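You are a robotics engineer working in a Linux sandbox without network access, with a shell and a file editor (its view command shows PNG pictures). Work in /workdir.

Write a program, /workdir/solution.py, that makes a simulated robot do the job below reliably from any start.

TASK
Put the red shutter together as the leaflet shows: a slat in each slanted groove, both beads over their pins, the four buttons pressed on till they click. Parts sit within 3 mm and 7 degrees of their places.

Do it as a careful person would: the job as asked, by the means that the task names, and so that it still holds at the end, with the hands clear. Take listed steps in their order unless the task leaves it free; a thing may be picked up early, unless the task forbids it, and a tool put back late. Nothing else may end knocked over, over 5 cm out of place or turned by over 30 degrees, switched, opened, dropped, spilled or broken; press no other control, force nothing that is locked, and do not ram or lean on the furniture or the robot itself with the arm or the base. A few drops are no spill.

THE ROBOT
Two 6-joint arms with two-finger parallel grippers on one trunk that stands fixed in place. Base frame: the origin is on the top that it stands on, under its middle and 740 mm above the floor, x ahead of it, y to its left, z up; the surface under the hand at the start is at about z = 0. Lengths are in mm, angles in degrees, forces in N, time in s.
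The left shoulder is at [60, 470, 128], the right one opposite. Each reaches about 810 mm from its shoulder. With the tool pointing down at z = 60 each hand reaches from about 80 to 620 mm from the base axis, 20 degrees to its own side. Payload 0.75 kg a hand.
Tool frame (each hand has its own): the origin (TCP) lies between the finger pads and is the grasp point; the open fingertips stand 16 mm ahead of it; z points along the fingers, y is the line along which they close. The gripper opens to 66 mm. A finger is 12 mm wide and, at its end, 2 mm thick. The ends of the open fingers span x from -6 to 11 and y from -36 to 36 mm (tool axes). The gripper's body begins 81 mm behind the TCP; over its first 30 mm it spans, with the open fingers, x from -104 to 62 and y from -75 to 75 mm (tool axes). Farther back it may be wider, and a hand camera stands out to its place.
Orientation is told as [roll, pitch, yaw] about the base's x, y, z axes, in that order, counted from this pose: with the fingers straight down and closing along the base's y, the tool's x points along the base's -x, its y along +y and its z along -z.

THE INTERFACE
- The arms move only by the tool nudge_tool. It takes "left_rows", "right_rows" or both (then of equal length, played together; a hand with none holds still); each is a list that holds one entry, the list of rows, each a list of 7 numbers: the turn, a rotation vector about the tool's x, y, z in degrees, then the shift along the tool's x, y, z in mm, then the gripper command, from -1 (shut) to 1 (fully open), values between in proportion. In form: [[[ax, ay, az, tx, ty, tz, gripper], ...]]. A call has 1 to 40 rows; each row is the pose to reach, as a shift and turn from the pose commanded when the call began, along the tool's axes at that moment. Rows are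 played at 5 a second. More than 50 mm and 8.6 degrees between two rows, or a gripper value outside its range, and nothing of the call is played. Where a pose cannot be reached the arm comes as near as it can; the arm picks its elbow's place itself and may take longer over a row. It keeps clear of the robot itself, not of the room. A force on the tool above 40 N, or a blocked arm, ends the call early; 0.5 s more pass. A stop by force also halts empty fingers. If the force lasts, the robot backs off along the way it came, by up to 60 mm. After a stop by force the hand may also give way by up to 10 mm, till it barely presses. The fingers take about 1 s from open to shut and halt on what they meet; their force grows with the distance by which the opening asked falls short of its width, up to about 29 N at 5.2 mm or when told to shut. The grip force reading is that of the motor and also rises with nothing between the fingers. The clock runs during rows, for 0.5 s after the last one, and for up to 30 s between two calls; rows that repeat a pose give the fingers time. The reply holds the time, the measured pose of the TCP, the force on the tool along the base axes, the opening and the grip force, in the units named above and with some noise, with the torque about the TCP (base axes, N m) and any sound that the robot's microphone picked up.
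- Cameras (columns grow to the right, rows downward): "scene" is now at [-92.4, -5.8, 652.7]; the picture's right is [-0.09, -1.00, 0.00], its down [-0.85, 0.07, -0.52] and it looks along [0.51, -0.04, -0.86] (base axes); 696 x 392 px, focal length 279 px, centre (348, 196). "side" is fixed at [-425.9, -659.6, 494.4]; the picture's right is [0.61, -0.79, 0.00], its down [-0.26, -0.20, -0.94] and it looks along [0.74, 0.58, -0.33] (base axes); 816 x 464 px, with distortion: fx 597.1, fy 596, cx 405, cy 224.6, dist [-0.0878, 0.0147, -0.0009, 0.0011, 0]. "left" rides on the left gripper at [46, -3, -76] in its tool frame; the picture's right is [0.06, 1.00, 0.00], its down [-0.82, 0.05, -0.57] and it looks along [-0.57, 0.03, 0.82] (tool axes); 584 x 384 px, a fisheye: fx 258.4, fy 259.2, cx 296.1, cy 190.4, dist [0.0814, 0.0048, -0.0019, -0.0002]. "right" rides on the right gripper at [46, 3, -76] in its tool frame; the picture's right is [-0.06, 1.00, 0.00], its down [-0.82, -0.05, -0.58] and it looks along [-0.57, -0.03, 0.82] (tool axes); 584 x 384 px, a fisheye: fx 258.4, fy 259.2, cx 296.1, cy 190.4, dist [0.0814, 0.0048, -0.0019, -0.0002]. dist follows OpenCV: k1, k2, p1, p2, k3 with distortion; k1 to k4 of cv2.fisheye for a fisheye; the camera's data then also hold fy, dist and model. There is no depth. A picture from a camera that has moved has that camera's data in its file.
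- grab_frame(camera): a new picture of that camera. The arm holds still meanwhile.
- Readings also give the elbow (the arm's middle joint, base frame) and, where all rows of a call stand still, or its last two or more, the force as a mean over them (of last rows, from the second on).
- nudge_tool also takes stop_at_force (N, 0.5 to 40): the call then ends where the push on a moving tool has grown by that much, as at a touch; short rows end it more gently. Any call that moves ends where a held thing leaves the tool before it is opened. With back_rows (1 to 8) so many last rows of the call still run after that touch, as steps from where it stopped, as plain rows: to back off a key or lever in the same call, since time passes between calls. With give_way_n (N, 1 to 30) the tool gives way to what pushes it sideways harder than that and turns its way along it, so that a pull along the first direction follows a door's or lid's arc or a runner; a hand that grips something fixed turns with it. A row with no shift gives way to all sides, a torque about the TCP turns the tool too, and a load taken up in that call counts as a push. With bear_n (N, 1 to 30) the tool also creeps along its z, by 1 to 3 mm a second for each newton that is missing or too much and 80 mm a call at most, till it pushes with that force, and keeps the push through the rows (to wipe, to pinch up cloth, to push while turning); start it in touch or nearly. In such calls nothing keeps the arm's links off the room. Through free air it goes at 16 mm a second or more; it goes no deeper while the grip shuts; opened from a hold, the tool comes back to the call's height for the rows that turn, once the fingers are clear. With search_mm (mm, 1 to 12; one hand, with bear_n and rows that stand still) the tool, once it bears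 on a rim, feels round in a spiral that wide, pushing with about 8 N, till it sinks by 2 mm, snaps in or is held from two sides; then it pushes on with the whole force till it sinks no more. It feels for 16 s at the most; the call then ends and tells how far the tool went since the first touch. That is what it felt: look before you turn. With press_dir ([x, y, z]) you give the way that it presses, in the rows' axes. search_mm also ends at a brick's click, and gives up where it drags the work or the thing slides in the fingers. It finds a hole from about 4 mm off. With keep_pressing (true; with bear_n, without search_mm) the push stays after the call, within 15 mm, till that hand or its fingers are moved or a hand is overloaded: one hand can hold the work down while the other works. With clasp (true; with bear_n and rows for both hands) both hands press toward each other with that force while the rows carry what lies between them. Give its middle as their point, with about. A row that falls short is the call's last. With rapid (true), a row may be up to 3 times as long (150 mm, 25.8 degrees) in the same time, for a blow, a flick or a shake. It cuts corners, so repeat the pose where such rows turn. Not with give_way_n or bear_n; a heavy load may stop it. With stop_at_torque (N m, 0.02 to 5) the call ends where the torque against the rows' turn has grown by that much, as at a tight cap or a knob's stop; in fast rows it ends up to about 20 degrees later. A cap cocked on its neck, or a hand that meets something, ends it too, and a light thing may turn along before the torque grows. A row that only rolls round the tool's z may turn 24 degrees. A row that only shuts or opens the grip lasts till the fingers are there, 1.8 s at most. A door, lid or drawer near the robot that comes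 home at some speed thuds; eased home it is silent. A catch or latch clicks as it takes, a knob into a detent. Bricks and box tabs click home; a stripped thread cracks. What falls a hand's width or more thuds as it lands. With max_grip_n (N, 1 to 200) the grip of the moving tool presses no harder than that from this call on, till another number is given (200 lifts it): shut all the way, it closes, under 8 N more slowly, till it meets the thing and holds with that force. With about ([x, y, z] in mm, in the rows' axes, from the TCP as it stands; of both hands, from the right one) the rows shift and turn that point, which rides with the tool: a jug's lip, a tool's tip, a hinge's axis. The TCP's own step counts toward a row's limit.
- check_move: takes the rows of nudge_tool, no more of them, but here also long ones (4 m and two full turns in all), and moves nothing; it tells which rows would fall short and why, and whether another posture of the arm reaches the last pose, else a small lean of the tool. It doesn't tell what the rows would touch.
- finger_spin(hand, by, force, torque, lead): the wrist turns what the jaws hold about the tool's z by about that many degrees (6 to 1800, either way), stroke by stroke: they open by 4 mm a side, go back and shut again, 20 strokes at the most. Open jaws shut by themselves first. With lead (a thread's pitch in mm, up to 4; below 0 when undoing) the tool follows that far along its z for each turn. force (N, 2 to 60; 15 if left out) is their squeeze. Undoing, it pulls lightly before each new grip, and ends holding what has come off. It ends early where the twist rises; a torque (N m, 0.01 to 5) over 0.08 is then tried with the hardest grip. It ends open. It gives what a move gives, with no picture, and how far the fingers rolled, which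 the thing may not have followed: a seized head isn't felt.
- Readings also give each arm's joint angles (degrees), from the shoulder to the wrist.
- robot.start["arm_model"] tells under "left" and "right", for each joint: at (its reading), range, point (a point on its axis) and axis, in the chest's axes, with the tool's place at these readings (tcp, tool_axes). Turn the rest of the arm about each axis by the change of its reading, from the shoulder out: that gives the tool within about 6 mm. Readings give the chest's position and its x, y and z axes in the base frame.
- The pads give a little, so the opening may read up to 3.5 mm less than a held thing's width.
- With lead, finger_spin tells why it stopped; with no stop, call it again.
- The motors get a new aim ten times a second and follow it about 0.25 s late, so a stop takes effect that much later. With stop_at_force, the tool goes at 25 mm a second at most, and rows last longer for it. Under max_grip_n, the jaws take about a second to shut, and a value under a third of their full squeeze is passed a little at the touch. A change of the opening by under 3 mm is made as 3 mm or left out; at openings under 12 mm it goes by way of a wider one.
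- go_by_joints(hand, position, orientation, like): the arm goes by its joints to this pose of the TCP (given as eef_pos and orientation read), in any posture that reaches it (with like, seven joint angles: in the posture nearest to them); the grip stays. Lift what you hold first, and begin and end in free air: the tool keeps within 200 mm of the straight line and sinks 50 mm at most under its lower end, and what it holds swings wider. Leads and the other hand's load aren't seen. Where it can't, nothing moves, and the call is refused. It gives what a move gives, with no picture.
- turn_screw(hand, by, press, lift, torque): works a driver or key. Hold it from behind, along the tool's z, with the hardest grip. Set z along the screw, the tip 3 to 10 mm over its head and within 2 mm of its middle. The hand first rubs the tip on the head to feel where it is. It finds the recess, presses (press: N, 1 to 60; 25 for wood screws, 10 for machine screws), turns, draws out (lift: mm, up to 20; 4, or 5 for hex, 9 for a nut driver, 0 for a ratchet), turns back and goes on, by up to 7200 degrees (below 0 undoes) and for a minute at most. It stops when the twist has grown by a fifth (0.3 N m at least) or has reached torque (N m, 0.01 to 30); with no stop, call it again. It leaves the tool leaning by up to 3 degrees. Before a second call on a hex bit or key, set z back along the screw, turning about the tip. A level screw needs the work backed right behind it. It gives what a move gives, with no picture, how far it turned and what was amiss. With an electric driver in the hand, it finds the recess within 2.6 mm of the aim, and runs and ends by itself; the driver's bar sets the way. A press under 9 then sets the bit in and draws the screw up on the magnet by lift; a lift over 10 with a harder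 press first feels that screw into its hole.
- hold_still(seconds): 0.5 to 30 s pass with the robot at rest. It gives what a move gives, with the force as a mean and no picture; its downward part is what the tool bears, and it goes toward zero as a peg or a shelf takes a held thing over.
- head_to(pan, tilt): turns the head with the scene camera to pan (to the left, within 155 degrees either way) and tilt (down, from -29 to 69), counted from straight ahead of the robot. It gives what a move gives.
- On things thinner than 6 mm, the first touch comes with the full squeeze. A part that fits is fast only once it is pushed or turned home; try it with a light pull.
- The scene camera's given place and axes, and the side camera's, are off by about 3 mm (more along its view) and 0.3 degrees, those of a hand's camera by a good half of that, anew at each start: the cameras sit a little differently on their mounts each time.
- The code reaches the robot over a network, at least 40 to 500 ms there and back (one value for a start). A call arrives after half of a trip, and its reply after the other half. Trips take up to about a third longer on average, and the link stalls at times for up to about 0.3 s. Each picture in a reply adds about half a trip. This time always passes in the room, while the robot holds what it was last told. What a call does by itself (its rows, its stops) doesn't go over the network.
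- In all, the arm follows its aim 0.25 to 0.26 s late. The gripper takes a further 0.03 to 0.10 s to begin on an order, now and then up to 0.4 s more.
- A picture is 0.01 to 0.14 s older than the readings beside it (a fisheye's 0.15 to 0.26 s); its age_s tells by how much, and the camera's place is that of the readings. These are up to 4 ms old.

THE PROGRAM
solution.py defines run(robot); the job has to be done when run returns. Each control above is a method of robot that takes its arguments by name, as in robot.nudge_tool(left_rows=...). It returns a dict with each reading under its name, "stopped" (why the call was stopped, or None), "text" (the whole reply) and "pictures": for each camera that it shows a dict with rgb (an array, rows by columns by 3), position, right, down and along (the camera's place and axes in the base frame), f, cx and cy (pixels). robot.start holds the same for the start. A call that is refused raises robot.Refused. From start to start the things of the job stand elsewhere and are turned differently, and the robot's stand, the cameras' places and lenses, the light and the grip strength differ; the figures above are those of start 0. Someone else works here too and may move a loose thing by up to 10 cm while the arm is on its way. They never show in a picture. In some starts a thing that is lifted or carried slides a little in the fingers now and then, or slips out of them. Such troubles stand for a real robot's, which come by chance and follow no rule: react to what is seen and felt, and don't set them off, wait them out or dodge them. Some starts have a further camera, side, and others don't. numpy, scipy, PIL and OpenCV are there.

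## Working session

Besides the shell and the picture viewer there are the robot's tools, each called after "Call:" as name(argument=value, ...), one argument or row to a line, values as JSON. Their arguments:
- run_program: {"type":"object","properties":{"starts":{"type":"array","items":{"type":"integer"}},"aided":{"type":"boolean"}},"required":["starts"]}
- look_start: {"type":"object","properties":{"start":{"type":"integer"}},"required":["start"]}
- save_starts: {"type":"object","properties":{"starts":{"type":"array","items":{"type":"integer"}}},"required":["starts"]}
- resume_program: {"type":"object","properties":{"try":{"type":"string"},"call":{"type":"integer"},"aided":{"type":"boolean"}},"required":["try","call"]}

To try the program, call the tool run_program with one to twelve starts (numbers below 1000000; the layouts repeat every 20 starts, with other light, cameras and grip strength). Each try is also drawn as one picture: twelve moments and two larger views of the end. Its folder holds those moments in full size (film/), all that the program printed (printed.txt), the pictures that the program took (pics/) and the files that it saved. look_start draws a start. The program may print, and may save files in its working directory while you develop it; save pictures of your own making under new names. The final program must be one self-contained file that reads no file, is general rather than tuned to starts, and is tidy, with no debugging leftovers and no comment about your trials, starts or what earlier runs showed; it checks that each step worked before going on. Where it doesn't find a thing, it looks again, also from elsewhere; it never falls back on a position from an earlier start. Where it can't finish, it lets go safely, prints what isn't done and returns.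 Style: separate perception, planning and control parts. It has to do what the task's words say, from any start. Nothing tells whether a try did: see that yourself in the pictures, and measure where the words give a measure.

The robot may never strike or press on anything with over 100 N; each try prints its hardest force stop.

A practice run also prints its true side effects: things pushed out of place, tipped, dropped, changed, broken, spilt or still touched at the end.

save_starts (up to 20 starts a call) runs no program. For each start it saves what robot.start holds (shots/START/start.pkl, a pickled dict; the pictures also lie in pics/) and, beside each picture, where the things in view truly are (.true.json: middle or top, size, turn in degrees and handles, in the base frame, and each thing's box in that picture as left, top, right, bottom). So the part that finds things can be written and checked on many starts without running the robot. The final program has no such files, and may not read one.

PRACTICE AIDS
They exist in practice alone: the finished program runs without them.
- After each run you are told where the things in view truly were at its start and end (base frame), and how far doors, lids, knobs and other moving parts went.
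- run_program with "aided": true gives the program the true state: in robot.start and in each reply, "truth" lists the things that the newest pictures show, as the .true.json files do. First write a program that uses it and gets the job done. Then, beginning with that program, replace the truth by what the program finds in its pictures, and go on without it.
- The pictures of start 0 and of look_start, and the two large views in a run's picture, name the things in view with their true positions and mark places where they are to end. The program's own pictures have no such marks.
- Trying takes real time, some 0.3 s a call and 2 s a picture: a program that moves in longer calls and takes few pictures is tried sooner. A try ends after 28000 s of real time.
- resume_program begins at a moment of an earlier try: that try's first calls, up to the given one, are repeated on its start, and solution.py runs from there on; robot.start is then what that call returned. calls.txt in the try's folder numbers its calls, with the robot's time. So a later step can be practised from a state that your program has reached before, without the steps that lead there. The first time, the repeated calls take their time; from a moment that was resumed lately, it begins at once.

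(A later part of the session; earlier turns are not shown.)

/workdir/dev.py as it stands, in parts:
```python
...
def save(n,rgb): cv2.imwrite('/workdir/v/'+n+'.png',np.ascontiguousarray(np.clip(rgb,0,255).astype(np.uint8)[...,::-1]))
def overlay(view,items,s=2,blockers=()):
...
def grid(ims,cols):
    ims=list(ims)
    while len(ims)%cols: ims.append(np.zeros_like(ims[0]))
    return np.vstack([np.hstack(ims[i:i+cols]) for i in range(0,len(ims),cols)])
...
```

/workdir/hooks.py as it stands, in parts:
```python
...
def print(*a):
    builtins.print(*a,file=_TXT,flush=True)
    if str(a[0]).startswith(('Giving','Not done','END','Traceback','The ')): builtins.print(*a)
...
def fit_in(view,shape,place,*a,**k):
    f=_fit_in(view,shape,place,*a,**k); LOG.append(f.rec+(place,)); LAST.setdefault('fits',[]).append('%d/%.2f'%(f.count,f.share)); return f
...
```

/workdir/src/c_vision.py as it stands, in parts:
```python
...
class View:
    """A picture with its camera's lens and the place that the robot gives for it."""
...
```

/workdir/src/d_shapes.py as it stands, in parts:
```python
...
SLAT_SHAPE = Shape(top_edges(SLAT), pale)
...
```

```bash
cd /workdir && cat hooks.py mk.sh mkres.py ed.py dev.py truth.py
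```

```text
# ---- dev hooks
import pickle,time,traceback
np.set_printoptions(precision=2,suppress=True,linewidth=200)
LOG=[]
import builtins
_TXT=open('log.txt','w')
def print(*a):
    builtins.print(*a,file=_TXT,flush=True)
    if str(a[0]).startswith(('Giving','Not done','END','Traceback','The ')): builtins.print(*a)
def note(*a): LOG.append(a)
_call=Link.call
def call(self,name,**k):
    self.n=getattr(self,'n',0)+1
    r=_call(self,name,**k)
    extra=[l for l in r['text'].split('\n') if not l.startswith(('clock','left_','right_','chest','head pan','stops so far','stopped')) and 'joints allow' not in l] if name!='grab_frame' else []
    if extra or r.get('stopped'): print('  [%d]'%self.n,name,(r.get('stopped') or '')[:150],' | '.join(extra)[:200])
    note('call',self.n,name,k,{a:b for a,b in r.items() if a not in('pictures','text')}); return r
Link.call=call
_pic=Link.picture
def picture(self,camera):
    v=_pic(self,camera); self.p=getattr(self,'p',-1)+1; v.n=self.p; note('pic',v.n,self.n); v.camera=camera; return v
Link.picture=picture
_fit=fit_shape
def fit_shape(view,shape,seen,spread,reaches=(8,5,3,2),pivot=None,blockers=()):
    f=_fit(view,shape,seen,spread,reaches,pivot,blockers)
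    name=[k for k,v in globals().items() if v is shape and k.endswith('SHAPE')]
    rec=('fit',getattr(view,'n',-1),getattr(view,'camera','scene'),name[0] if name else '?',seen,spread,reaches,pivot,[(b.place,2*b.half) for b in blockers],f.seen,f.count,f.share,view.place.copy(),getattr(view,'joints',None),f.covariance)
    f.rec=rec
    return f
_fit_in=fit_in
LAST={}
def fit_in(view,shape,place,*a,**k):
    f=_fit_in(view,shape,place,*a,**k); LOG.append(f.rec+(place,)); LAST.setdefault('fits',[]).append('%d/%.2f'%(f.count,f.share)); return f
def fits(): return ' '.join(LAST.pop('fits',[])[:6])
_learn=Friction.learn
def learn(self,loads,way,lead):
    note('land',id(self),loads,way,lead,self.lead(loads,way)); _learn(self,loads,way,lead)
Friction.learn=learn
def six(t): return np.r_[t[:3,3],turn_of(t)].round(1)
def wrap(cls,name,before=None,after=None):
    f=getattr(cls,name)
    def g(self,*a,**k):
        s=before(self,*a,**k) if before else None
        r=f(self,*a,**k)
        if after: after(self,r,s,*a,**k)
        return r
    setattr(cls,name,g)
def pn(link): return 'c%d p%d'%(getattr(link,'n',0),getattr(link,'p',-1))
wrap(Job,'take',lambda J,part,seat,way: print(pn(J.link),'TAKE',part.kind,part.place[:3,3].round(),'->',seat[:3,3].round(),way.arm.side,way.lean,'t=%.0f'%J.link.reading['clock']))
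wrap(Job,'look_for',lambda J,*a: fits(),lambda J,r,s,kind,point,*a: print(pn(J.link),'look',kind,point.round(),'lacking',J.bench.lacking(kind)))
wrap(Job,'pass_slat',lambda J,g: print(pn(J.link),' PASS'))
wrap(Job,'set_down',lambda J,*a: print(pn(J.link),' SET DOWN'))
def _a(J,r,s,arm,place,fitting):
    LAST['place']=place=lifted(place,-fitting.above); print('   above',six(inv(place)@arm.place()@arm.held),arm.side)
wrap(Job,'line_up',None,_a)
def _a(J,r,s,arm,seat):
    place=LAST.pop('place'); note('lower',arm.part.kind,arm.side,r)
    print('   last',six(inv(place)@arm.place()@arm.held),'F',arm.value('wrist_force')) if r else print('   MISS')
wrap(Job,'insert',lambda *a: LAST.pop('place',0),_a)
def _a(B,r,s,arm,view,h): print('   p%d standing d'%view.n,gap(s,arm.held).round(1),'F',arm.value('wrist_force'),fits(),'' if r else 'NOFIT')
wrap(Bench,'see_standing',lambda B,arm,*a: (fits(),arm.held)[1],_a)
def _b(B,arm,view): fits(); return arm.held
def _a(B,r,s,arm,view):
    d=gap(s,arm.held).round(1)
    if 'place' in LAST: print('   p%d stage'%view.n,six(inv(LAST['place'])@arm.place()@arm.held),'F',arm.value('wrist_force'),'d',d,fits(),'' if r else 'NOFIT')
    else: print('   p%d held d'%view.n,d,fits(),'' if r else 'NOFIT')
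wrap(Bench,'see_held',_b,_a)
wrap(Bench,'see_frame',lambda *a: fits(),lambda B,r,s,arm,view: print('   p%d NOFRAME'%view.n,fits()) if r is B.frame and B.free_seats('bead') else None)
wrap(Bench,'see_seated',lambda *a: fits(),lambda B,r,s,arm,view,part: print('   p%d seated'%view.n,None if r is None else six(r),fits()))
_off=Bench.see_offered
def see_offered(view,place):
    fits(); r=_off(view,place); print('   p%d offered'%view.n,six(inv(place)@r),fits()); return r
Bench.see_offered=staticmethod(see_offered)
def _a(A,r,s,point,force): print('   push',norm(force),A.value('eef_pos'),A.value('wrist_force'))
wrap(Arm,'push',None,_a)
def dump(): pickle.dump(LOG,open('log.pkl','wb'))
_run=run
def run(robot):
    t=time.time(); c=time.process_time()
    try: (go if 'go' in globals() else _run)(robot)
    except Exception: print(traceback.format_exc()[-1200:])
    finally: dump(); print('END real %.0f cpu %.0f'%(time.time()-t,time.process_time()-c))

# ---- snapshots
SNAPS=[]; SIGHT=[]
wrap(Calibration,'learn_grip',lambda C,arm,seen: SIGHT.append((arm.side,seen)))
wrap(Calibration,'learn_frame',lambda C,arm,joints,fit: SIGHT.append((arm.side,joints,fit.seen,fit.covariance)))
def seat_index(p): return next((i for i,s in enumerate(SEATS[p.kind]) if s is p.seat),None)
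def snapshot(J,*a):
    B=J.bench; ix=lambda p: None if p is None else B.parts.index(p)
    SNAPS.append(copy.deepcopy(dict(n=J.link.n,p=J.link.p,frame=B.frame,leaflet=(B.leaflet.place,2*B.leaflet.half),first=B.calibration.first_frame,values=B.calibration.values,sight=list(SIGHT),
      parts=[(p.kind,p.place,seat_index(p),p.seated) for p in B.parts],stands=[(k,b.place,2*b.half) for k,b in B.stands],
      arms=[(a.aim,a.aim_known,a.opening,ix(a.part),a.held,a.friction.factors,a.friction.doubt) for a in J.arms],
      unchecked=J.unchecked and (J.arms.index(J.unchecked[0]),ix(J.unchecked[1]),J.unchecked[2]),trail=J.trail,clicked=J.link.clicked,
      reading={k:v for k,v in J.link.reading.items() if k not in('pictures','text','truth')})))
wrap(Job,'advance',snapshot)
def restore(robot,start,S):
    now=robot.start
    class R:
        Refused=robot.Refused
        def __getattr__(s,k): return getattr(robot,k)
    r=R(); r.start=start; J=Job(r); B=J.bench
    J.link.reading.update(S['reading']); J.link.n=0; J.link.p=-1; J.link.clicked=S['clicked']
    B.frame=S['frame']; B.leaflet=Box(*S['leaflet']); C=B.calibration=Calibration(J.arms,S['first']); C.values=S['values']
    real=C.learn; C.learn=lambda arm,m: C.sightings.append([arm,m,None])
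    for s in S['sight']:
        arm=J.arms[s[0]=='right']
        C.learn_grip(arm,s[1]) if len(s)==2 else C.learn_frame(arm,s[1],Fit(s[2],0,0,s[3]))
    del C.learn
    for a in J.arms: a.chain=C.chain(a,C.values)
    for kind,place,seat,seated in S['parts']:
        p=Part(kind,place); p.seat=None if seat is None else SEATS[kind][seat]; p.seated=seated; B.parts.append(p)
    B.stands=[(k,Box(p,s)) for k,p,s in S['stands']]
    for a,(aim,known,op,part,held,f,d) in zip(J.arms,S['arms']):
        a.aim,a.aim_known,a.opening,a.part,a.held=aim,known,op,None if part is None else B.parts[part],held; a.friction.factors,a.friction.doubt=f,d
    u=S['unchecked']; J.unchecked=u and (J.arms[u[0]],B.parts[u[1]],u[2]); J.trail=S['trail']
    return J
def slim(start):
    s=dict(start); s['pictures']={k:{**v,'rgb':np.zeros((8,8,3),np.uint8)} for k,v in start['pictures'].items()}; s.pop('truth',0); return s
_init=Job.__init__
def __init__(J,robot): _init(J,robot); LAST['start']=slim(robot.start)
Job.__init__=__init__
def dump(): pickle.dump(LOG,open('log.pkl','wb')); pickle.dump((LAST.get('start'),SNAPS),open('snaps.pkl','wb'))
def carry_on(J):
    J.prepare=lambda: None
    try: J.assemble()
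    except (Blocked,GiveUp) as t: print(f"Giving up: {t}.")
    J.withdraw(); J.report()
#!/bin/sh
# dev build: mk.sh [extra files...]
cd /workdir; cat src/*.py hooks.py "$@" > solution.py; echo "SETBACKS=${SB:-6}" >> solution.py; python3 -c "import ast;ast.parse(open('solution.py').read())"
# mkres.py run [call] : lists the snapshots, or writes res.py for the one at that call
import sys,pickle,base64,zlib
start,S=pickle.load(open('/workdir/runs/'+sys.argv[1]+'/snaps.pkl','rb'))
if len(sys.argv)<3:
    print(' '.join('%d:%d%s%s'%(s['n'],sum(p[3] for p in s['parts']),'h'*any(a[3] is not None for a in s['arms']),'u'*bool(s['unchecked'])) for s in S))
else:
    s=[s for s in S if s['n']==int(sys.argv[2])][-1]
    open('/workdir/res.py','w').write("\nimport base64,zlib\nSTART,SNAP=pickle.loads(zlib.decompress(base64.b64decode(%r)))\ndef go(robot): (step if 'step' in globals() else carry_on)(restore(robot,START,SNAP))\n"%base64.b64encode(zlib.compress(pickle.dumps((start,s)))))
def sub(f,a,b,n=1):
    s=open('/workdir/src/'+f).read(); assert a in s,(f,a); open('/workdir/src/'+f,'w').write(s.replace(a,b) if n==0 else s.replace(a,b,n))
import glob,pickle,sys
exec(''.join(open(f).read() for f in sorted(glob.glob('/workdir/src/*.py'))))
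np.set_printoptions(precision=2,suppress=True,linewidth=220)
def save(n,rgb): cv2.imwrite('/workdir/v/'+n+'.png',np.ascontiguousarray(np.clip(rgb,0,255).astype(np.uint8)[...,::-1]))
def overlay(view,items,s=2,blockers=()):
    im=cv2.resize(view.rgb,None,fx=s,fy=s,interpolation=cv2.INTER_CUBIC).clip(0,255).astype(np.uint8)
    for shape,seen in items:
        idx,px,n,cr=shape.visible(view,seen,blockers)
        if not len(idx): continue
        off,found,hid=find_edges(view,px,n,cr,shape.paint,2)
        for p,o,f,h in zip(px,off,found,hid):
            col=(0,255,0) if f and abs(o)<.8 else ((0,128,255) if h else (255,255,0))
            cv2.circle(im,tuple(np.round((p+.5)*s-.5).astype(int)),1,col,-1)
    return im
def grid(ims,cols):
    ims=list(ims)
    while len(ims)%cols: ims.append(np.zeros_like(ims[0]))
    return np.vstack([np.hstack(ims[i:i+cols]) for i in range(0,len(ims),cols)])
class FakeRobot:
    class Refused(Exception): pass
    def __init__(s,k):
        import truth; s.start=truth.start(k)
import json,os
def rundir(r): return sorted(glob.glob('/workdir/runs/%03d_*'%r))[0] if isinstance(r,int) else '/workdir/runs/'+r
def loadlog(r): return pickle.load(open(rundir(r)+'/log.pkl','rb'))
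def picfiles(r): return [f for f in sorted(glob.glob(rundir(r)+'/pics/*.png'),key=lambda f:int(os.path.basename(f).split('_')[0])) if not os.path.basename(f).startswith('000')]
def loadview(r,n):
    f=picfiles(r)[n]
    d=json.load(open(f[:-4]+'.json')); d['rgb']=cv2.imread(f)[...,::-1]
    return View(d)
def showfits(r,ns,s=1.5,cols=3,name='a',crop=None):
    L=loadlog(r); ims=[]
    for n in ns:
        v=loadview(r,n); im=cv2.resize(v.rgb,None,fx=s,fy=s,interpolation=cv2.INTER_CUBIC).clip(0,255).astype(np.uint8)
        for l in L:
            if l[0]=='fit' and l[1]==n and l[3] in globals():
                shape=globals()[l[3]]; idx,px,nr,cr=shape.visible(v,l[9],[Box(a,b) for a,b in l[8]])
                if not len(idx): continue
                off,found,hid=find_edges(v,px,nr,cr,shape.paint,2)
                for p,o,f,h in zip(px,off,found,hid):
                    col=(0,255,0) if f and abs(o)<.8 else ((0,128,255) if h else (255,255,0))
                    cv2.circle(im,tuple(np.round((p+.5)*s-.5).astype(int)),1,col,-1)
        if crop: im=im[int(crop[1]*s):int(crop[3]*s),int(crop[0]*s):int(crop[2]*s)].copy()
        cv2.putText(im,str(n),(5,18),0,.6,(0,255,255),2); ims.append(im)
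    h=max(i.shape[0] for i in ims); w=max(i.shape[1] for i in ims)
    save(name,grid([np.pad(i,((0,h-i.shape[0]),(0,w-i.shape[1]),(0,0))) for i in ims],cols))
def bestfits(r,shape):
    best={}
    for l in loadlog(r):
        if l[0]=='fit' and l[3]==shape and l[2]!='scene' and (l[1] not in best or l[11]*min(l[10],30)>best[l[1]][11]*min(best[l[1]][10],30)): best[l[1]]=l
    return best
def zoom(v,shape,seen,blockers=(),half=None,size=300,text='',dots=True):
    c=v.pixels(seen[:3,3]); half=half or max(20,int(258*20/norm(seen[:3,3]))); s=size/(2*half)
    M=np.array([[s,0,size/2-s*c[0]],[0,s,size/2-s*c[1]]]); im=cv2.warpAffine(v.rgb,M,(size,size),flags=cv2.INTER_CUBIC).clip(0,255).astype(np.uint8)
    idx,px,nr,cr=shape.visible(v,seen,blockers)
    if len(idx) and dots:
        off,found,hid=find_edges(v,px,nr,cr,shape.paint,2)
        for p,o,f,h in zip(px,off,found,hid):
            cv2.circle(im,tuple(np.round(M@np.r_[p,1]).astype(int)),2,(0,255,0) if f and abs(o)<.8 else ((0,128,255) if h else (255,255,0)),-1)
    cv2.putText(im,text,(5,18),0,.55,(0,255,255),2); return im
def calls(r,p0,p1,side=None):
    L=loadlog(r); pic={l[1]:l[2] for l in L if l[0]=='pic'}
    for l in L:
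        if l[0]=='call' and pic[p0]<=l[1]<=pic.get(p1,1e9):
            k,rep=l[3],l[4]
            if l[2]=='grab_frame': print(l[1],'pic',[n for n in pic if pic[n]==l[1]],k); continue
            for s in ('left','right'):
                if s+'_rows' in k or k.get('hand')==s: print(l[1],l[2],s,len(k[s+'_rows'][0]) if s+'_rows' in k else '',rep['clock'],rep[s+'_eef_pos'],rep[s+'_orientation'],'F',rep[s+'_wrist_force'],'w',rep[s+'_width'],rep[s+'_grasp_force'],rep['stopped'] or '')
import json,glob,pickle,numpy as np
def things(s):
    th={}
    for f in glob.glob(f'/workdir/shots/{s}/pics/*.true.json'):
        for t in json.load(open(f))['things']:
            th[(t['name'],tuple(t['centre']))]=t
    return [th[k] for k in sorted(th)]
def start(s): return pickle.load(open(f'/workdir/shots/{s}/start.pkl','rb'))
if __name__=='__main__':
  for s in range(20):
    T=things(s)
    g=lambda n:[t for t in T if n in t['name']]
    sl=np.array([t['centre'] for t in g('shutter slat')])
    out=[]
    for side in (sl[sl[:,1]>0],sl[sl[:,1]<0]):
        side=side[np.argsort(side[:,1])]; d=side[-1]-side[0]
        out.append((len(side),side.mean(0)[:2].round().tolist(),round(np.degrees(np.arctan2(-d[0],d[1]))),round(np.hypot(d[0],d[1])/(len(side)-1),1)))
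    print(s,'F',[(t['centre'][:2],t['yaw']) for t in g('frame')],'B',[(t['centre'][:2],t['yaw']) for t in g('bead')][:1],out,[tuple(int(v) for v in t['centre'][:2]) for t in g('button')], set(t['name'] for t in T)-{'cover bead','shutter slat','wooden button','red shutter frame'})
```

```bash
cd /workdir && cat t33.py t30.py t9.py; python3 truth.py | head -80
```

```text
from dev import *
cases=pickle.load(open('/tmp/cases.pkl','rb'))
end=lambda t: np.r_[apply(t,(-79,0,-18)),apply(t,(79,0,-18))][[0,2,3,5]]
half=SLAT/2
box=lambda smooth,w: Shape([edge((a+b-al)*[79,w/2,18],(a+b+al)*[79,w/2,18],a,b,smooth) for al,one,two in ((X,Y,Z),(Y,Z,X),(Z,X,Y)) for a in (one,-one) for b in (two,-two)],pale)
for name,sh in (('top',Shape(top_edges([158,6.9,36]),pale)),('box',box(False,6.9)),('sil',box(True,6.9))):
  for lean in ('0','10'):
    D=[]
    for s,n,way,vd,tool,guess in cases:
        if way[1]!=lean: continue
        v=View.__new__(View); v.__dict__=vd
        f=fit_in(v,sh,guess,[1,1.5,1,.2,.4,.5],(14,10,7,5,3,2),(),tool,1)
        a,b=inv(tool)@guess,inv(tool)@f.place
        D.append([s,n,f.count,f.share,np.degrees(np.arcsin(b[2,0])-np.arcsin(a[2,0])),*(end(b)-end(a))])
    D=np.array(D); print(name,lean,len(D),'median',np.median(D,0)[2:],'mad',1.48*np.median(np.abs(D-np.median(D,0)),0)[2:],'share<.75',(D[:,3]<.75).sum())
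    if lean=='10' or name=='box': print(D[(np.abs(D[:,5:]).max(1)>1.8)|(lean=='10')])
from dev import *
six=lambda t: np.r_[t[:3,3],turn_of(t)].round(1)
ims=[]
for s in map(int,sys.argv[1:]):
    r='021_start%d'%s; seen=set()
    txt=open(rundir(r)+'/printed.txt').read()
    for l in loadlog(r):
        if l[0]=='fit' and l[3]=='SLAT_SHAPE' and list(l[5])[:2]==[3,1.5] and l[1] not in seen:
            seen.add(l[1]); v=loadview(r,l[1]); v.place=l[12]; tool=v.place@l[7]; guess=l[15]
            f=fit_in(v,OUTLINE_SHAPE,guess,l[5],(14,10,7,5,3,2),(),tool,40)
            a,b=inv(tool)@v.place@l[9],inv(tool)@f.place
            end=lambda t: np.r_[apply(t,(-79,0,-18)),apply(t,(79,0,-18))][[0,2,3,5]]
            print(s,l[1],'old %d/%.2f new %d/%.2f'%(l[10],l[11],f.count,f.share),'pitch %.1f %.1f'%tuple(np.degrees(np.arcsin(t[2,0])) for t in (a,b)),end(a).round(1),(end(b)-end(a)).round(1))
from dev import *
import truth,time,sys
def setup(k):
    J=Job(FakeRobot(k)); J.bench.find_frame(View(J.link.reading['pictures']['scene'])); T=truth.things(k)
    J.bench.frame=pose((np.array(J.bench.frame[:3,3])-[40,20,0]).__truediv__(50).round()*50+[40,20,0])
    sl=np.array([t['centre'] for t in T if 'shutter slat' in t['name']])
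    for side in (sl[sl[:,1]>0],sl[sl[:,1]<0]):
        side=side[np.argsort(side[:,1])]; d=side[-1]-side[0]
        for c in side: J.bench.parts.append(Part('slat',pose(c,(0,0,np.degrees(np.arctan2(-d[0],d[1]))))))
    for t in T:
        if 'bead' in t['name']: J.bench.parts.append(Part('bead',pose(np.array(t['centre'])-[0,0,.5],(0,0,t['yaw']))))
        if 'button' in t['name']: J.bench.parts.append(Part('button',pose(t['centre'])))
    for p in J.bench.parts: J.bench.stands+=[(p.kind,b.moved(p.place)) for b in STANDS[p.kind]]
    return J
if __name__=='__main__':
  for k in (map(int,sys.argv[1:]) if sys.argv[1:] else range(20)):
    J=setup(k); out=[]; t=time.time()
    for kind in SEATS:
        while J.bench.free_seats(kind):
            seats=J.bench.free_seats(kind); seats=seats[:1] if kind=='slat' else seats
            try: part,seat,a=J.planner.choose(kind,seats)
            except Blocked as e: out.append('!!'+str(e)); break
            T=J.planner.options([part],[seat]); _,a,b=T[part,0]
            part.seat=seat; part.place=J.bench.frame@seat; part.seated=True
            out.append(f"{a.arm.side[0]}{a.lean}{b.arm.side[0].upper()+str(b.lean) if (a.arm,a.lean)!=(b.arm,b.lean) else ''}({min(a.merit,b.merit):.0f})")
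        out.append('|')
    print(k,J.bench.frame[:2,3],' '.join(out),round(time.time()-t),flush=True)
0 F [] B [([194.0, 43.0], -90.0)] [(5, [409.0, 370.0], -13, np.float64(34.1)), (4, [403.0, -288.0], 21, np.float64(33.9))] [(83, -58), (138, -336), (138, 19), (197, 277)] {'slat comb'}
1 F [([390.0, -80.0], -90.0)] B [([204.0, -100.0], -92.0)] [(5, [372.0, 245.0], 19, np.float64(33.9)), (4, [329.0, -399.0], -6, np.float64(34.2))] [(71, -303), (98, -47), (188, 369), (191, -504)] set()
2 F [([340.0, -30.0], -90.0)] B [([121.0, -34.0], -81.0)] [(5, [330.0, 305.0], -7, np.float64(34.0)), (4, [244.0, -334.0], 4, np.float64(34.1))] [(17, -168), (123, 290), (213, -436), (349, 457)] set()
3 F [([390.0, -80.0], -90.0)] B [([179.0, -95.0], -92.0)] [(5, [383.0, 285.0], 17, np.float64(33.9)), (4, [356.0, -408.0], -27, np.float64(34.0))] [(115, -169), (121, 32), (183, -450), (185, 156)] set()
4 F [([390.0, -80.0], -90.0)] B [([198.0, -80.0], -90.0)] [(5, [444.0, 260.0], -11, np.float64(33.8)), (4, [446.0, -400.0], 0, np.float64(34.0))] [(115, 49), (159, -32), (249, -345), (317, -383)] set()
5 F [([290.0, -80.0], -90.0)] B [([91.0, -102.0], -89.0)] [(5, [253.0, 259.0], -15, np.float64(33.8)), (4, [284.0, -432.0], 15, np.float64(34.2))] [(-38, -97), (117, -369), (117, 274), (248, -316)] set()
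6 F [([390.0, -80.0], -90.0)] B [([189.0, -63.0], -89.0)] [(5, [328.0, 288.0], -11, np.float64(34.2)), (4, [378.0, -376.0], 8, np.float64(34.0))] [(144, 372), (145, 77), (149, -349), (270, -386)] set()
7 F [] B [([151.0, 5.0], -93.0)] [(5, [369.0, 342.0], -11, np.float64(33.9)), (4, [388.0, -384.0], -26, np.float64(34.1))] [(61, -284), (71, 45), (190, 406), (212, -283)] {'slat comb'}
8 F [([390.0, 20.0], -90.0)] B [([202.0, -100.0], -88.0)] [(5, [340.0, 393.0], -22, np.float64(33.9)), (4, [444.0, -316.0], 19, np.float64(33.8))] [(130, 303), (153, -317), (257, 178), (267, 252)] set()
9 F [([340.0, -30.0], -90.0)] B [([156.0, -66.0], -91.0)] [(5, [379.0, 311.0], 6, np.float64(33.9)), (4, [449.0, -360.0], 29, np.float64(33.9))] [(73, -91), (83, 126), (221, 281), (248, -359)] set()
10 F [([340.0, -30.0], -90.0)] B [([139.0, -5.0], -94.0)] [(5, [400.0, 303.0], 7, np.float64(34.0)), (4, [414.0, -373.0], -5, np.float64(34.1))] [(75, -266), (77, -140), (138, 288), (199, 289)] set()
11 F [([390.0, -80.0], -90.0)] B [([203.0, -96.0], -90.0)] [(5, [435.0, 267.0], 20, np.float64(34.0)), (4, [398.0, -380.0], -9, np.float64(34.1))] [(189, 166), (209, 228), (267, -520), (267, -415)] set()
12 F [([390.0, -80.0], -90.0)] B [([205.0, -125.0], -92.0)] [(5, [292.0, 238.0], 8, np.float64(34.0)), (4, [384.0, -402.0], 38, np.float64(33.9))] [(119, -261), (192, -338), (263, 403), (461, 287)] set()
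13 F [([390.0, -30.0], -90.0)] B [([187.0, -88.0], -97.0)] [(5, [312.0, 288.0], -3, np.float64(34.1)), (4, [462.0, -372.0], -5, np.float64(33.8))] [(115, -365), (186, 282), (253, -312), (291, 452)] set()
14 F [] B [([190.0, 82.0], -94.0)] [(5, [264.0, 377.0], -5, np.float64(34.1)), (4, [376.0, -297.0], -6, np.float64(34.2))] [(102, 230), (250, -177), (258, -399), (431, 422)] {'slat comb'}
15 F [([390.0, -80.0], -90.0)] B [([157.0, -99.0], -95.0)] [(5, [296.0, 236.0], -5, np.float64(33.9)), (4, [432.0, -416.0], 4, np.float64(34.1))] [(243, 411), (253, -540), (271, -334), (330, 392)] set()
16 F [] B [([156.0, -26.0], -85.0)] [(5, [450.0, 340.0], -1, np.float64(33.8)), (4, [352.0, -288.0], -4, np.float64(34.1))] [(125, -303), (140, 206), (264, 454), (460, -400)] {'slat comb'}
17 F [([390.0, -80.0], -90.0)] B [([169.0, -105.0], -91.0)] [(5, [476.0, 275.0], 11, np.float64(34.1)), (4, [436.0, -421.0], -35, np.float64(34.0))] [(192, -313), (248, -401), (249, 100), (283, 404)] set()
18 F [([390.0, -80.0], -90.0)] B [([205.0, -110.0], -92.0)] [(5, [370.0, 234.0], -10, np.float64(34.0)), (4, [493.0, -406.0], 3, np.float64(34.1))] [(152, 160), (191, 388), (247, -470), (291, -430)] set()
19 F [([390.0, 20.0], -90.0)] B [([190.0, -22.0], -91.0)] [(5, [348.0, 348.0], 35, np.float64(33.7)), (4, [255.0, -314.0], 18, np.float64(34.0))] [(78, 219), (88, -90), (190, 254), (440, -281)] set()
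```

View /workdir/start0/pics/000_scene.png

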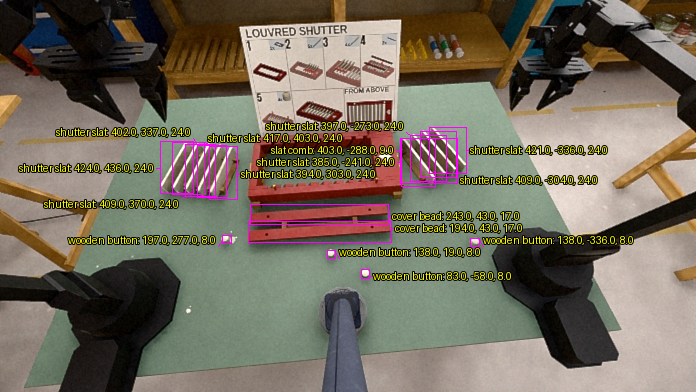

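```bash
cd /workdir && cut -c1-170 runs/021_start16/printed.txt | head -150
```

```text
c31 p12 look slat [ 354. -270.   24.] lacking 5
c34 p13 look slat [452. 306.  24.] lacking 0
c37 p14 look bead [206. -20.  16.] lacking 0
c40 p15 look button [274. 458.   8.] lacking 3
c43 p16 look button [ 128. -302.    8.] lacking 2
c46 p17 look button [146. 208.   8.] lacking 1
c48 p18 look button [198. 260.   8.] lacking 1
c51 p19 look button [ 464. -400.    8.] lacking 0
c51 p19 TAKE slat [ 349. -338.   24.] -> [   0. -108.   32.] right 0 t=134
   p21 held d [ 0.3  0.1  0.1  0.  -0.5 -0.1] 67/0.92 
   above [-0.   0.7 47.6  0.1 -0.   0.1] right
   p22 stage [ 1.2  0.2 30.5 -0.1 -0.   0.1] F [-4.7, -5.9, 1.9] d [-1.  -0.1  0.7 -0.  -0.2  0. ] 55/0.85 
   last [ 0.2 -0.8 22.5 -0.   0.  -0. ] F [-0.7, -1.4, 4.0]
   p23 seated [ 0.2  0.  -1.3  0.   0.2 -0. ] 446/0.97 56/0.95
c66 p23 TAKE slat [ 352. -305.   24.] -> [  0. -76.  32.] right 0 t=165
   p25 held d [ 0.4  0.1  0.3  0.  -0.4 -0.1] 63/0.89 
   above [-0.1 -0.2 46.9 -0.2  0.   0.4] right
   p26 stage [ 1.4  1.9 32.9  0.2 -0.4  0. ] F [-4.1, -6.5, 3.9] d [-1.  -0.1  0.5 -0.  -0.2  0.1] 60/0.81 
   last [ 1.   0.6 22.6  0.2 -0.3  0.1] F [-4.9, -5.6, 0.2]
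   p27 seated [ 0.3 -0.1 -1.2  0.   0.2 -0. ] 440/0.98 64/0.95
c83 p27 TAKE slat [ 354. -271.   24.] -> [  0. -43.  32.] right 0 t=196
   p29 held d [-0.  -0.   0.4 -0.  -0.6 -0.1] 66/0.89 
   above [ 0.3 -0.8 46.9  0.1  0.  -0.2] right
   p30 stage [-1.   0.4 29.6 -0.  -0.3  0. ] F [-3.8, -6.4, 1.0] d [-0.2  0.   0.6 -0.  -0.4 -0. ] 62/0.86 
   last [-0.9  0.2 21.6  0.2 -0.  -0.1] F [-4.9, -5.2, 2.0]
   p31 seated [ 0.3 -0.2 -1.   0.1  0.2 -0. ] 441/0.99 65/0.96
c100 p31 TAKE slat [ 356. -237.   24.] -> [  0. -10.  32.] right 0 t=227
   p33 held d [-0.1  0.   0.8 -0.  -0.6 -0.1] 62/0.86 
   above [ 0.2 -0.3 46.6  0.1  0.  -0.3] right
   p34 stage [ 0.3 -0.4 30.3  0.2 -0.9  0. ] F [-3.9, -5.8, 2.5] d [-0.3  0.   0.8 -0.1 -0.9 -0.1] 57/0.80 
   last [-0.7 -0.1 22.4 -0.1 -0.2  0.1] F [-4.9, -5.7, 2.0]
   p35 seated [ 0.3 -0.2 -1.1  0.1  0.1 -0. ] 429/0.98 65/0.96
c116 p35 TAKE slat [455. 373.  24.] -> [ 0. 23. 32.] left 0 t=255
c122 p36  PASS
   p37 held d [ 0.2  0.  -0.7 -0.   0.4 -0.2] 58/0.89 
   p38 offered [-0.6 -1.  -0.1  0.   0.1 -0.2] 85/0.99
   p39 held d [ 0.3 -0.   0.7 -0.  -0.7 -0.1] 56/0.86 
   above [ 0.2 -0.7 46.4 -0.1  0.1  0.1] right
   p40 stage [-0.1 -0.  30.  -0.  -0.3  0. ] F [-4.7, -7.5, 0.6] d [-0.2 -0.   0.5 -0.  -0.4  0. ] 59/0.88 
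   last [-0.8  0.2 22.2  0.2 -0.2 -0.1] F [-3.8, -6.1, -0.1]
   p41 seated [ 0.4 -0.1 -0.9  0.   0.3 -0.1] 378/0.97 63/0.95
c141 p41 TAKE slat [454. 339.  24.] -> [ 0. 56. 32.] left 0 t=314
c147 p42  PASS
   p43 held d [ 1.   0.   0.2 -0.   0.2 -0.1] 60/0.91 
   p44 offered [-0.9 -1.3 -0.9  0.   0.  -0.1] 86/1.00
   p45 held d [-0.  -0.1 -0.3 -0.  -0.8 -0.1] 57/0.84 
   above [-0.1  0.5 47.  -0.  -0.2 -0.3] right
   p46 stage [-0.2  0.6 30.8 -0.  -0.6  0.2] F [-3.5, -5.5, 1.7] d [-0.1  0.1  0.6 -0.  -0.4 -0. ] 59/0.86 
   last [-0.8  0.5 21.8  0.   0.2  0. ] F [-1.0, -1.1, 1.4]
   p47 seated [ 0.1 -0.2 -1.2  0.1  0.  -0. ] 353/0.97 64/0.94
c166 p47 TAKE slat [454. 407.  24.] -> [ 0. 90. 32.] left 10 t=373
   p49 held d [ 0.4  0.3  0.3 -0.2 -0.4 -0.1] 63/0.78 
   above [ 0.1 -0.2 48.5 -0.2 -0.1  0.2] left
   p50 stage [ 7.4  0.7 34.7 -1.3  5.6  0.1] F [7.1, -13.9, 2.2] d [-7.5 -0.2  4.2  0.2  5.9 -0.1] 57/0.76 
   MISS
Setback: a slat missed its seat.
   p51 held d [-5.1  0.1  2.4 -0.3  0.4  0.1] 65/0.77 
   above [-0.4 -0.4 46.8 -0.   0.1 -0.1] left
   p52 stage [ 2.6  2.1 36.6 -1.5  2.1  0.1] F [6.0, -13.6, 4.9] d [-1.6 -0.1  4.3  0.1  2.8 -0. ] 66/0.80 
   MISS
Setback: a slat missed its seat.
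   p53 held d [-0.1  0.   0.1 -0.  -0.  -0.1] 67/0.80 
   above [-0.1 -0.1 46.3  0.1  0.  -0.2] left
   p54 stage [ 2.8  0.8 37.  -1.1  1.9 -0.2] F [4.3, -12.5, 4.0] d [-2.3 -0.1  3.   0.1  2.3 -0. ] 66/0.80 
   MISS
Setback: a slat missed its seat.
   p55 held d [-4.7  0.2  1.7 -0.3  0.7  0.1] 68/0.77 
   above [ 0.1  0.5 46.4  0.  -0.1  0.2] left
   p56 stage [-1.   1.5 40.2 -1.1  4.2 -0.1] F [4.5, -12.5, 4.5] d [ 1.  -0.2  0.4 -0.1  4.8  0.2] 65/0.81 
   MISS
Setback: a slat missed its seat.
c205 p56  PASS
   p57 held d [ 0.3 -0.2 -0.4 -0.   0.1 -0.2] 64/0.88 
   p58 offered [0. 0. 0. 0. 0. 0.] 67/0.56
   p59 held d [0. 0. 0. 0. 0. 0.] 52/0.54 NOFIT
   above [ 0.1 -0.1 46.6 -0.1  0.1 -0.3] right
   p60 stage [ 0.2  1.5 33.2  0.2 -0.2  0.1] F [-5.8, -10.0, 1.3] d [0. 0. 0. 0. 0. 0.] 56/0.58 NOFIT
   last [ 0.   2.2 23.6  0.6 -0.2  0.1] F [-7.1, -12.0, 0.9]
   p61 seated None 275/0.85 2/0.02
   p62 seated None 326/0.85 3/0.02
Setback: a slat is not in its seat.
c232 p63 look slat [394. 109.   0.] lacking 1
c236 p65 look slat [ 200. -580.   24.] lacking 1
c238 p66 look slat [ -24. -571.   24.] lacking 1
c241 p67 look slat [-145. -344.   24.] lacking 1
c244 p68 look slat [162. 571.  24.] lacking 1
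c246 p69 look slat [-131.  581.   24.] lacking 1
c246 p69 TAKE slat [453. 272.  24.] -> [ 0. 90. 32.] left 10 t=596
   p71 held d [ 5.4 -0.1 -2.2 -0.4 -0.9  0.2] 50/0.73 
   above [-0.4 -0.4 48.  -0.2 -0.2 -0. ] left
   p72 stage [-2.2  0.3 36.  -0.4 -0.1  0.3] F [6.0, -12.5, 1.4] d [0. 0. 0. 0. 0. 0.] 44/0.70 NOFIT
   MISS
Setback: a slat missed its seat.
   p73 held d [-4.5  0.2 -3.3 -0.4 -7.5  0. ] 50/0.73 
   above [ 0.5  0.9 48.4 -0.1 -0.   0.2] left
   p74 stage [-0.1  1.3 37.5  0.1 -8.1  1. ] F [7.2, -14.0, 1.3] d [-1.6  0.6 -2.1 -0.4 -7.9 -0.3] 48/0.80 
   MISS
Setback: a slat missed its seat.
Giving up: too much went wrong.
c265 p74  SET DOWN
Not done: 3 of 9 slats are not in place.
Not done: 2 of 2 beads are not in place.
Not done: 4 of 4 buttons are not in place.
END real 966 cpu 176
```

```bash
cd /workdir && python3 t33.py 2>&1 | head -80; python3 t9.py 2>&1 | cut -c1-220
```

```text
top 0 99 median [60.    0.87 -0.02  0.22 -0.09  0.22 -0.17] mad [8.88 0.07 0.07 0.3  0.12 0.3  0.3 ] share<.75 23
top 10 7 median [55.    0.65 -0.07 -0.1  -0.05 -0.12 -0.2 ] mad [8.88 0.09 0.04 0.25 0.22 0.31 0.31] share<.75 5
[[10.   46.   58.    0.53 -0.05 -0.11 -0.05 -0.14 -0.2 ]
 [10.   53.   66.    0.8   0.01  0.14  0.18  0.15  0.21]
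 [13.   66.   49.    0.64 -0.12 -0.27 -0.2  -0.33 -0.52]
 [14.   48.   54.    0.65 -0.07 -0.13  0.19 -0.17  0.01]
 [16.   49.   55.    0.67 -0.04 -0.1   0.04 -0.12 -0.06]
 [16.   71.   44.    0.59 -0.09  0.19 -0.12  0.15 -0.35]
 [19.   50.   69.    0.81 -0.11  0.21 -0.23  0.16 -0.53]]
box 0 99 median [60.    0.87 -0.02  0.22 -0.09  0.22 -0.17] mad [8.88 0.07 0.07 0.3  0.12 0.3  0.3 ] share<.75 23
[]
box 10 7 median [70.    0.7  -0.08 -0.05 -0.14 -0.03 -0.41] mad [10.36  0.09  0.05  0.25  0.25  0.32  0.16] share<.75 4
[[10.   46.   63.    0.44 -0.17 -0.44 -0.18 -0.52 -0.64]
 [10.   53.   79.    0.76  0.04 -0.05  0.21 -0.03  0.32]
 [13.   66.   65.    0.64 -0.08  0.11 -0.31  0.08 -0.52]
 [14.   48.   70.    0.66 -0.09 -0.21  0.24 -0.25  0.01]
 [16.   49.   77.    0.81 -0.08  0.58 -0.14  0.54 -0.36]
 [16.   71.   59.    0.7  -0.11  0.3  -0.1   0.25 -0.41]
 [19.   50.   87.    0.76 -0.04 -0.05 -0.34 -0.07 -0.46]]
sil 0 99 median [64.    0.84 -0.01  0.06 -0.05  0.07 -0.11] mad [8.88 0.1  0.07 0.37 0.17 0.38 0.31] share<.75 27
sil 10 7 median [70.    0.8  -0.08 -0.06 -0.18 -0.05 -0.36] mad [10.36  0.08  0.03  0.26  0.19  0.27  0.29] share<.75 3
[[10.   46.   63.    0.5  -0.17 -0.44 -0.18 -0.52 -0.64]
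 [10.   53.   79.    0.83  0.05 -0.07  0.18 -0.05  0.32]
 [13.   66.   65.    0.72 -0.08  0.11 -0.31  0.08 -0.52]
 [14.   48.   70.    0.74 -0.09 -0.19  0.25 -0.23  0.01]
 [16.   49.   79.    0.8  -0.08  0.22  0.04  0.18 -0.17]
 [16.   71.   68.    0.8  -0.05  0.19 -0.22  0.16 -0.36]
 [19.   50.   88.    0.86 -0.06 -0.06 -0.29 -0.09 -0.44]]
0 [390.  20.] r0(26) r0(26) r0(26) r0(25) l0R0(26) l0R0(26) l10(20) l0(26) l0(25) | l0(23) r0(23) | r0(22) l0(27) r0(28) l0(28) | 15
1 [390. -80.] r0(26) r0(25) r0(25) r0(25) l0R0(24) l0R0(24) l0R0(24) l0R0(24) l0R0(24) | r0(23) l0(23) | r0(23) l-14(20) r-14(25) l0(28) | 16
2 [340. -30.] r0(25) r0(25) r0(25) r0(24) l0R0(26) l0R0(25) l0R0(25) l10(19) l0(25) | l0(24) r0(23) | r0(28) l0(28) r-14(19) l0(28) | 14
3 [390. -80.] r0(25) r0(25) r0(24) r0(24) l0R0(25) l0R0(24) l0R0(24) l0R0(24) l0R0(24) | r0(23) l0(23) | r0(28) l14(24) r-28(21) l0(28) | 16
4 [390. -80.] r0(26) r0(26) r0(26) r0(25) l0R0(26) l0R0(26) l0R0(25) l0R0(25) l0R0(25) | r0(23) l0(23) | r0(28) l14(24) r0(28) l0(28) | 20
5 [290. -80.] r0(26) r0(26) r0(26) r0(25) l0R0(25) l0R0(25) l0R0(25) l0R0(25) l0(20) | r0(24) l0(24) | r0(25) l0(28) r-40(12) r0(27) | 23
6 [390. -80.] r0(26) r0(26) r0(26) r0(25) l0R0(26) l0R0(25) l0R0(25) l0R0(25) l0R0(25) | r0(23) l0(23) | r0(22) l-28(18) r0(28) l0(28) | 23
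7 [340. -30.] r0(25) r0(25) r0(24) r0(24) l0R0(26) l0R0(26) l0R0(26) l10(20) l0(25) | r0(24) r0(23) | r0(28) l0(22) r0(28) l-14(19) | 19
8 [390.  20.] r0(26) r0(26) r0(26) r0(26) l0R0(26) l0R0(26) l10(20) l0(26) l0(25) | l0(23) l0(23) | r0(28) l0(28) l28(18) l0(28) | 16
9 [340. -30.] r0(26) r0(26) r0(25) r0(25) l0R0(25) l0R0(25) l0R0(25) l10(19) l0(25) | l0(23) r0(23) | r0(28) l0(28) r0(28) l0(28) | 19
10 [340. -30.] r0(26) r0(25) r0(25) r0(25) l0R0(25) l0R0(25) l0R0(25) l10(19) l0(25) | r0(24) r0(23) | r0(28) l0(28) r0(28) l0(28) | 20
11 [390. -80.] r0(25) r0(25) r0(25) r0(25) l0R0(25) l0R0(24) l0R0(24) l0R0(24) l0R0(24) | r0(23) l0(23) | r0(28) l14(24) r0(28) l0(28) | 21
12 [390. -80.] r0(25) r0(25) r0(25) r0(25) l0R0(24) l0R0(24) l0R0(24) l0R0(24) l0R0(24) | r0(23) l0(23) | r0(28) l14(25) r0(28) l0(28) | 20
13 [390. -30.] r0(26) r0(25) r0(25) r0(25) l0R0(25) l0R0(25) l0R0(25) l10(19) l0(23) | r0(23) r0(23) | r0(28) l0(28) r-28(21) l0(28) | 20
14 [390.  20.] r0(25) r0(25) r0(25) r0(25) l0R0(26) l0R0(26) l10(19) l0(25) l0(25) | l0(23) r0(23) | r0(28) l0(28) r0(28) l0(28) | 16
15 [390. -80.] r0(26) r0(26) r0(26) r0(26) l0R0(25) l0R0(25) l0R0(25) l0R0(24) l0R0(24) | r0(23) l0(23) | r0(28) l14(23) r0(28) l0(28) | 16
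16 [390.  20.] r0(25) r0(25) r0(25) r0(24) l0R0(26) l0R0(26) l10(20) l0(25) l0(25) | l0(24) l0(23) | r0(28) l0(28) r0(28) l0(28) | 15
17 [390. -80.] r0(25) r0(25) r0(24) r0(24) l0R0(25) l0R0(25) l0R0(25) l0R0(25) l0R0(25) | r0(23) l0(23) | r0(28) l14(23) r0(28) l0(28) | 16
18 [390. -80.] r0(26) r0(26) r0(26) r0(26) l0R0(25) l0R0(25) l0R0(25) l0R0(25) l0R0(25) | r0(23) l0(23) | r0(28) l-14(20) r0(28) l0(28) | 16
19 [390.  20.] r0(26) r0(25) r0(25) r0(25) l0R0(24) l0R0(24) l10(18) l0(24) l0(24) | l0(23) r0(23) | r0(28) l0(28) r0(28) l0(28) | 15
```

```bash
cd /workdir && grep -c NOFIT runs/021_*/printed.txt; grep -h -B3 -A3 "left the tool" runs/0*/printed.txt | cut -c1-200 | head -70
cat > t34.py <<'E'
from dev import *
cases=pickle.load(open('/tmp/cases.pkl','rb'))
R=[]
for s,n,way,vd,tool,guess in cases:
    v=View.__new__(View); v.__dict__=vd
    f=fit_in(v,SLAT_SHAPE,guess,[3,1.5,.3,.2,2.5,.5],(14,10,7,5,3,2),(),tool,1)
    R.append((f.share,s,n,way,v,f))
R.sort(key=lambda r:r[0]); print(np.array([r[0] for r in R]))
ims=[]
for sh,s,n,way,v,f in R[:24:3]:
    im=overlay(v,[(SLAT_SHAPE,f.seen)],2)[:,440:740].copy(); cv2.putText(im,'%d %d %s %.2f'%(s,n,way,sh),(2,18),0,.5,(0,255,255),1); ims.append(im)
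save('a',grid(ims,8)[100:] if 0 else grid(ims,8))
E
python3 t34.py
```

```text
runs/021_start10/printed.txt:0
runs/021_start11/printed.txt:1
runs/021_start12/printed.txt:0
runs/021_start13/printed.txt:0
runs/021_start14/printed.txt:0
runs/021_start15/printed.txt:1
runs/021_start16/printed.txt:3
runs/021_start17/printed.txt:0
runs/021_start18/printed.txt:0
runs/021_start19/printed.txt:0
runs/021_start5/printed.txt:2
runs/021_start6/printed.txt:1
c39 p15 look button [160. -34.   8.] lacking 2
c41 p16 look button [ 316. -388.    8.] lacking 0
c41 p16 TAKE slat [ 442. -455.   24.] -> [   0. -108.   32.] right 0 t=105
  [46] nudge_tool stopped in row 8 (right hand): the held thing left the tool; the commanded pose is now the measured one 
Setback: a slat is not in the fingers.
c49 p18 look slat [ 442. -455.    0.] lacking 0
c49 p18 TAKE slat [ 442. -421.   24.] -> [   0. -108.   32.] right 0 t=121
--
Setback: a bead does not go in.
Giving up: too much went wrong.
c1317 p317  SET DOWN
  [1318] nudge_tool stopped in row 7 (right hand): the held thing left the tool; the commanded pose is now the measured one 
The right arm could not withdraw: a bead is not in the fingers.
Not done: 2 of 2 beads are not in place.
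Not done: 4 of 4 buttons are not in place.
--
c39 p15 look button [158. -34.   8.] lacking 2
c41 p16 look button [ 316. -388.    8.] lacking 0
c41 p16 TAKE bead [198. -82.  17.] -> [86.  0. 56.] right 0 t=110
  [47] nudge_tool stopped in row 7 (right hand): the held thing left the tool; the commanded pose is now the measured one 
Setback a bead is not in the fingers
c50 p18 look bead [327. -63.   0.] lacking 2
c54 p20 look bead [250. -84.  16.] lacking 2
--
   p34 seated [ 0.5 -0.1 -0.6  0.   0.5 -0. ] 409/0.96 67/0.91
c120 p34 TAKE slat [297. 307.  24.] -> [ 0. 23. 32.] left 0 t=322
c126 p35  PASS
  [127] nudge_tool stopped in row 1 (left hand): the held thing left the tool; the commanded pose is now the measured one 
Setback: a slat is not in the fingers.
c130 p36 look slat [298. 307.   0.] lacking 0
c130 p36 TAKE slat [294. 307.  24.] -> [ 0. 23. 32.] left 0 t=350
--
   last [-0.2  0.5 21.9  0.2 -0.   0.1] F [-3.7, -5.7, 1.2]
   p43 seated [ 0.2 -0.2 -1.   0.1  0.2 -0. ] 416/0.96 74/0.99
c156 p43 TAKE slat [261. 293.  24.] -> [ 0. 56. 32.] left 0 t=393
  [162] nudge_tool stopped in row 7 (left hand): the held thing left the tool; the commanded pose is now the measured one 
Setback: a slat is not in the fingers.
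c165 p45 look slat [263. 293.   0.] lacking 0
c165 p45 TAKE slat [260. 294.  24.] -> [ 0. 56. 32.] left 0 t=410
[0.35 0.47 0.51 0.54 0.57 0.58 0.62 0.62 0.64 0.66 0.66 0.66 0.66 0.66 0.68 0.68 0.69 0.69 0.7  0.72 0.72 0.72 0.75 0.76 0.77 0.79 0.79 0.8  0.81 0.81 0.83 0.83 0.83 0.83 0.84 0.84 0.84 0.84 0.85 0.85 0.85 0.85 0.86
 0.86 0.86 0.86 0.86 0.86 0.86 0.87 0.87 0.88 0.88 0.88 0.88 0.88 0.88 0.89 0.89 0.89 0.89 0.89 0.89 0.9  0.9  0.9  0.9  0.9  0.9  0.9  0.9  0.91 0.91 0.91 0.91 0.91 0.91 0.91 0.91 0.91 0.91 0.91 0.92 0.92 0.92 0.92
 0.92 0.92 0.92 0.92 0.92 0.93 0.93 0.93 0.93 0.93 0.93 0.95 0.95 0.95 0.95 0.96 0.96 0.96 0.97 0.98]
```

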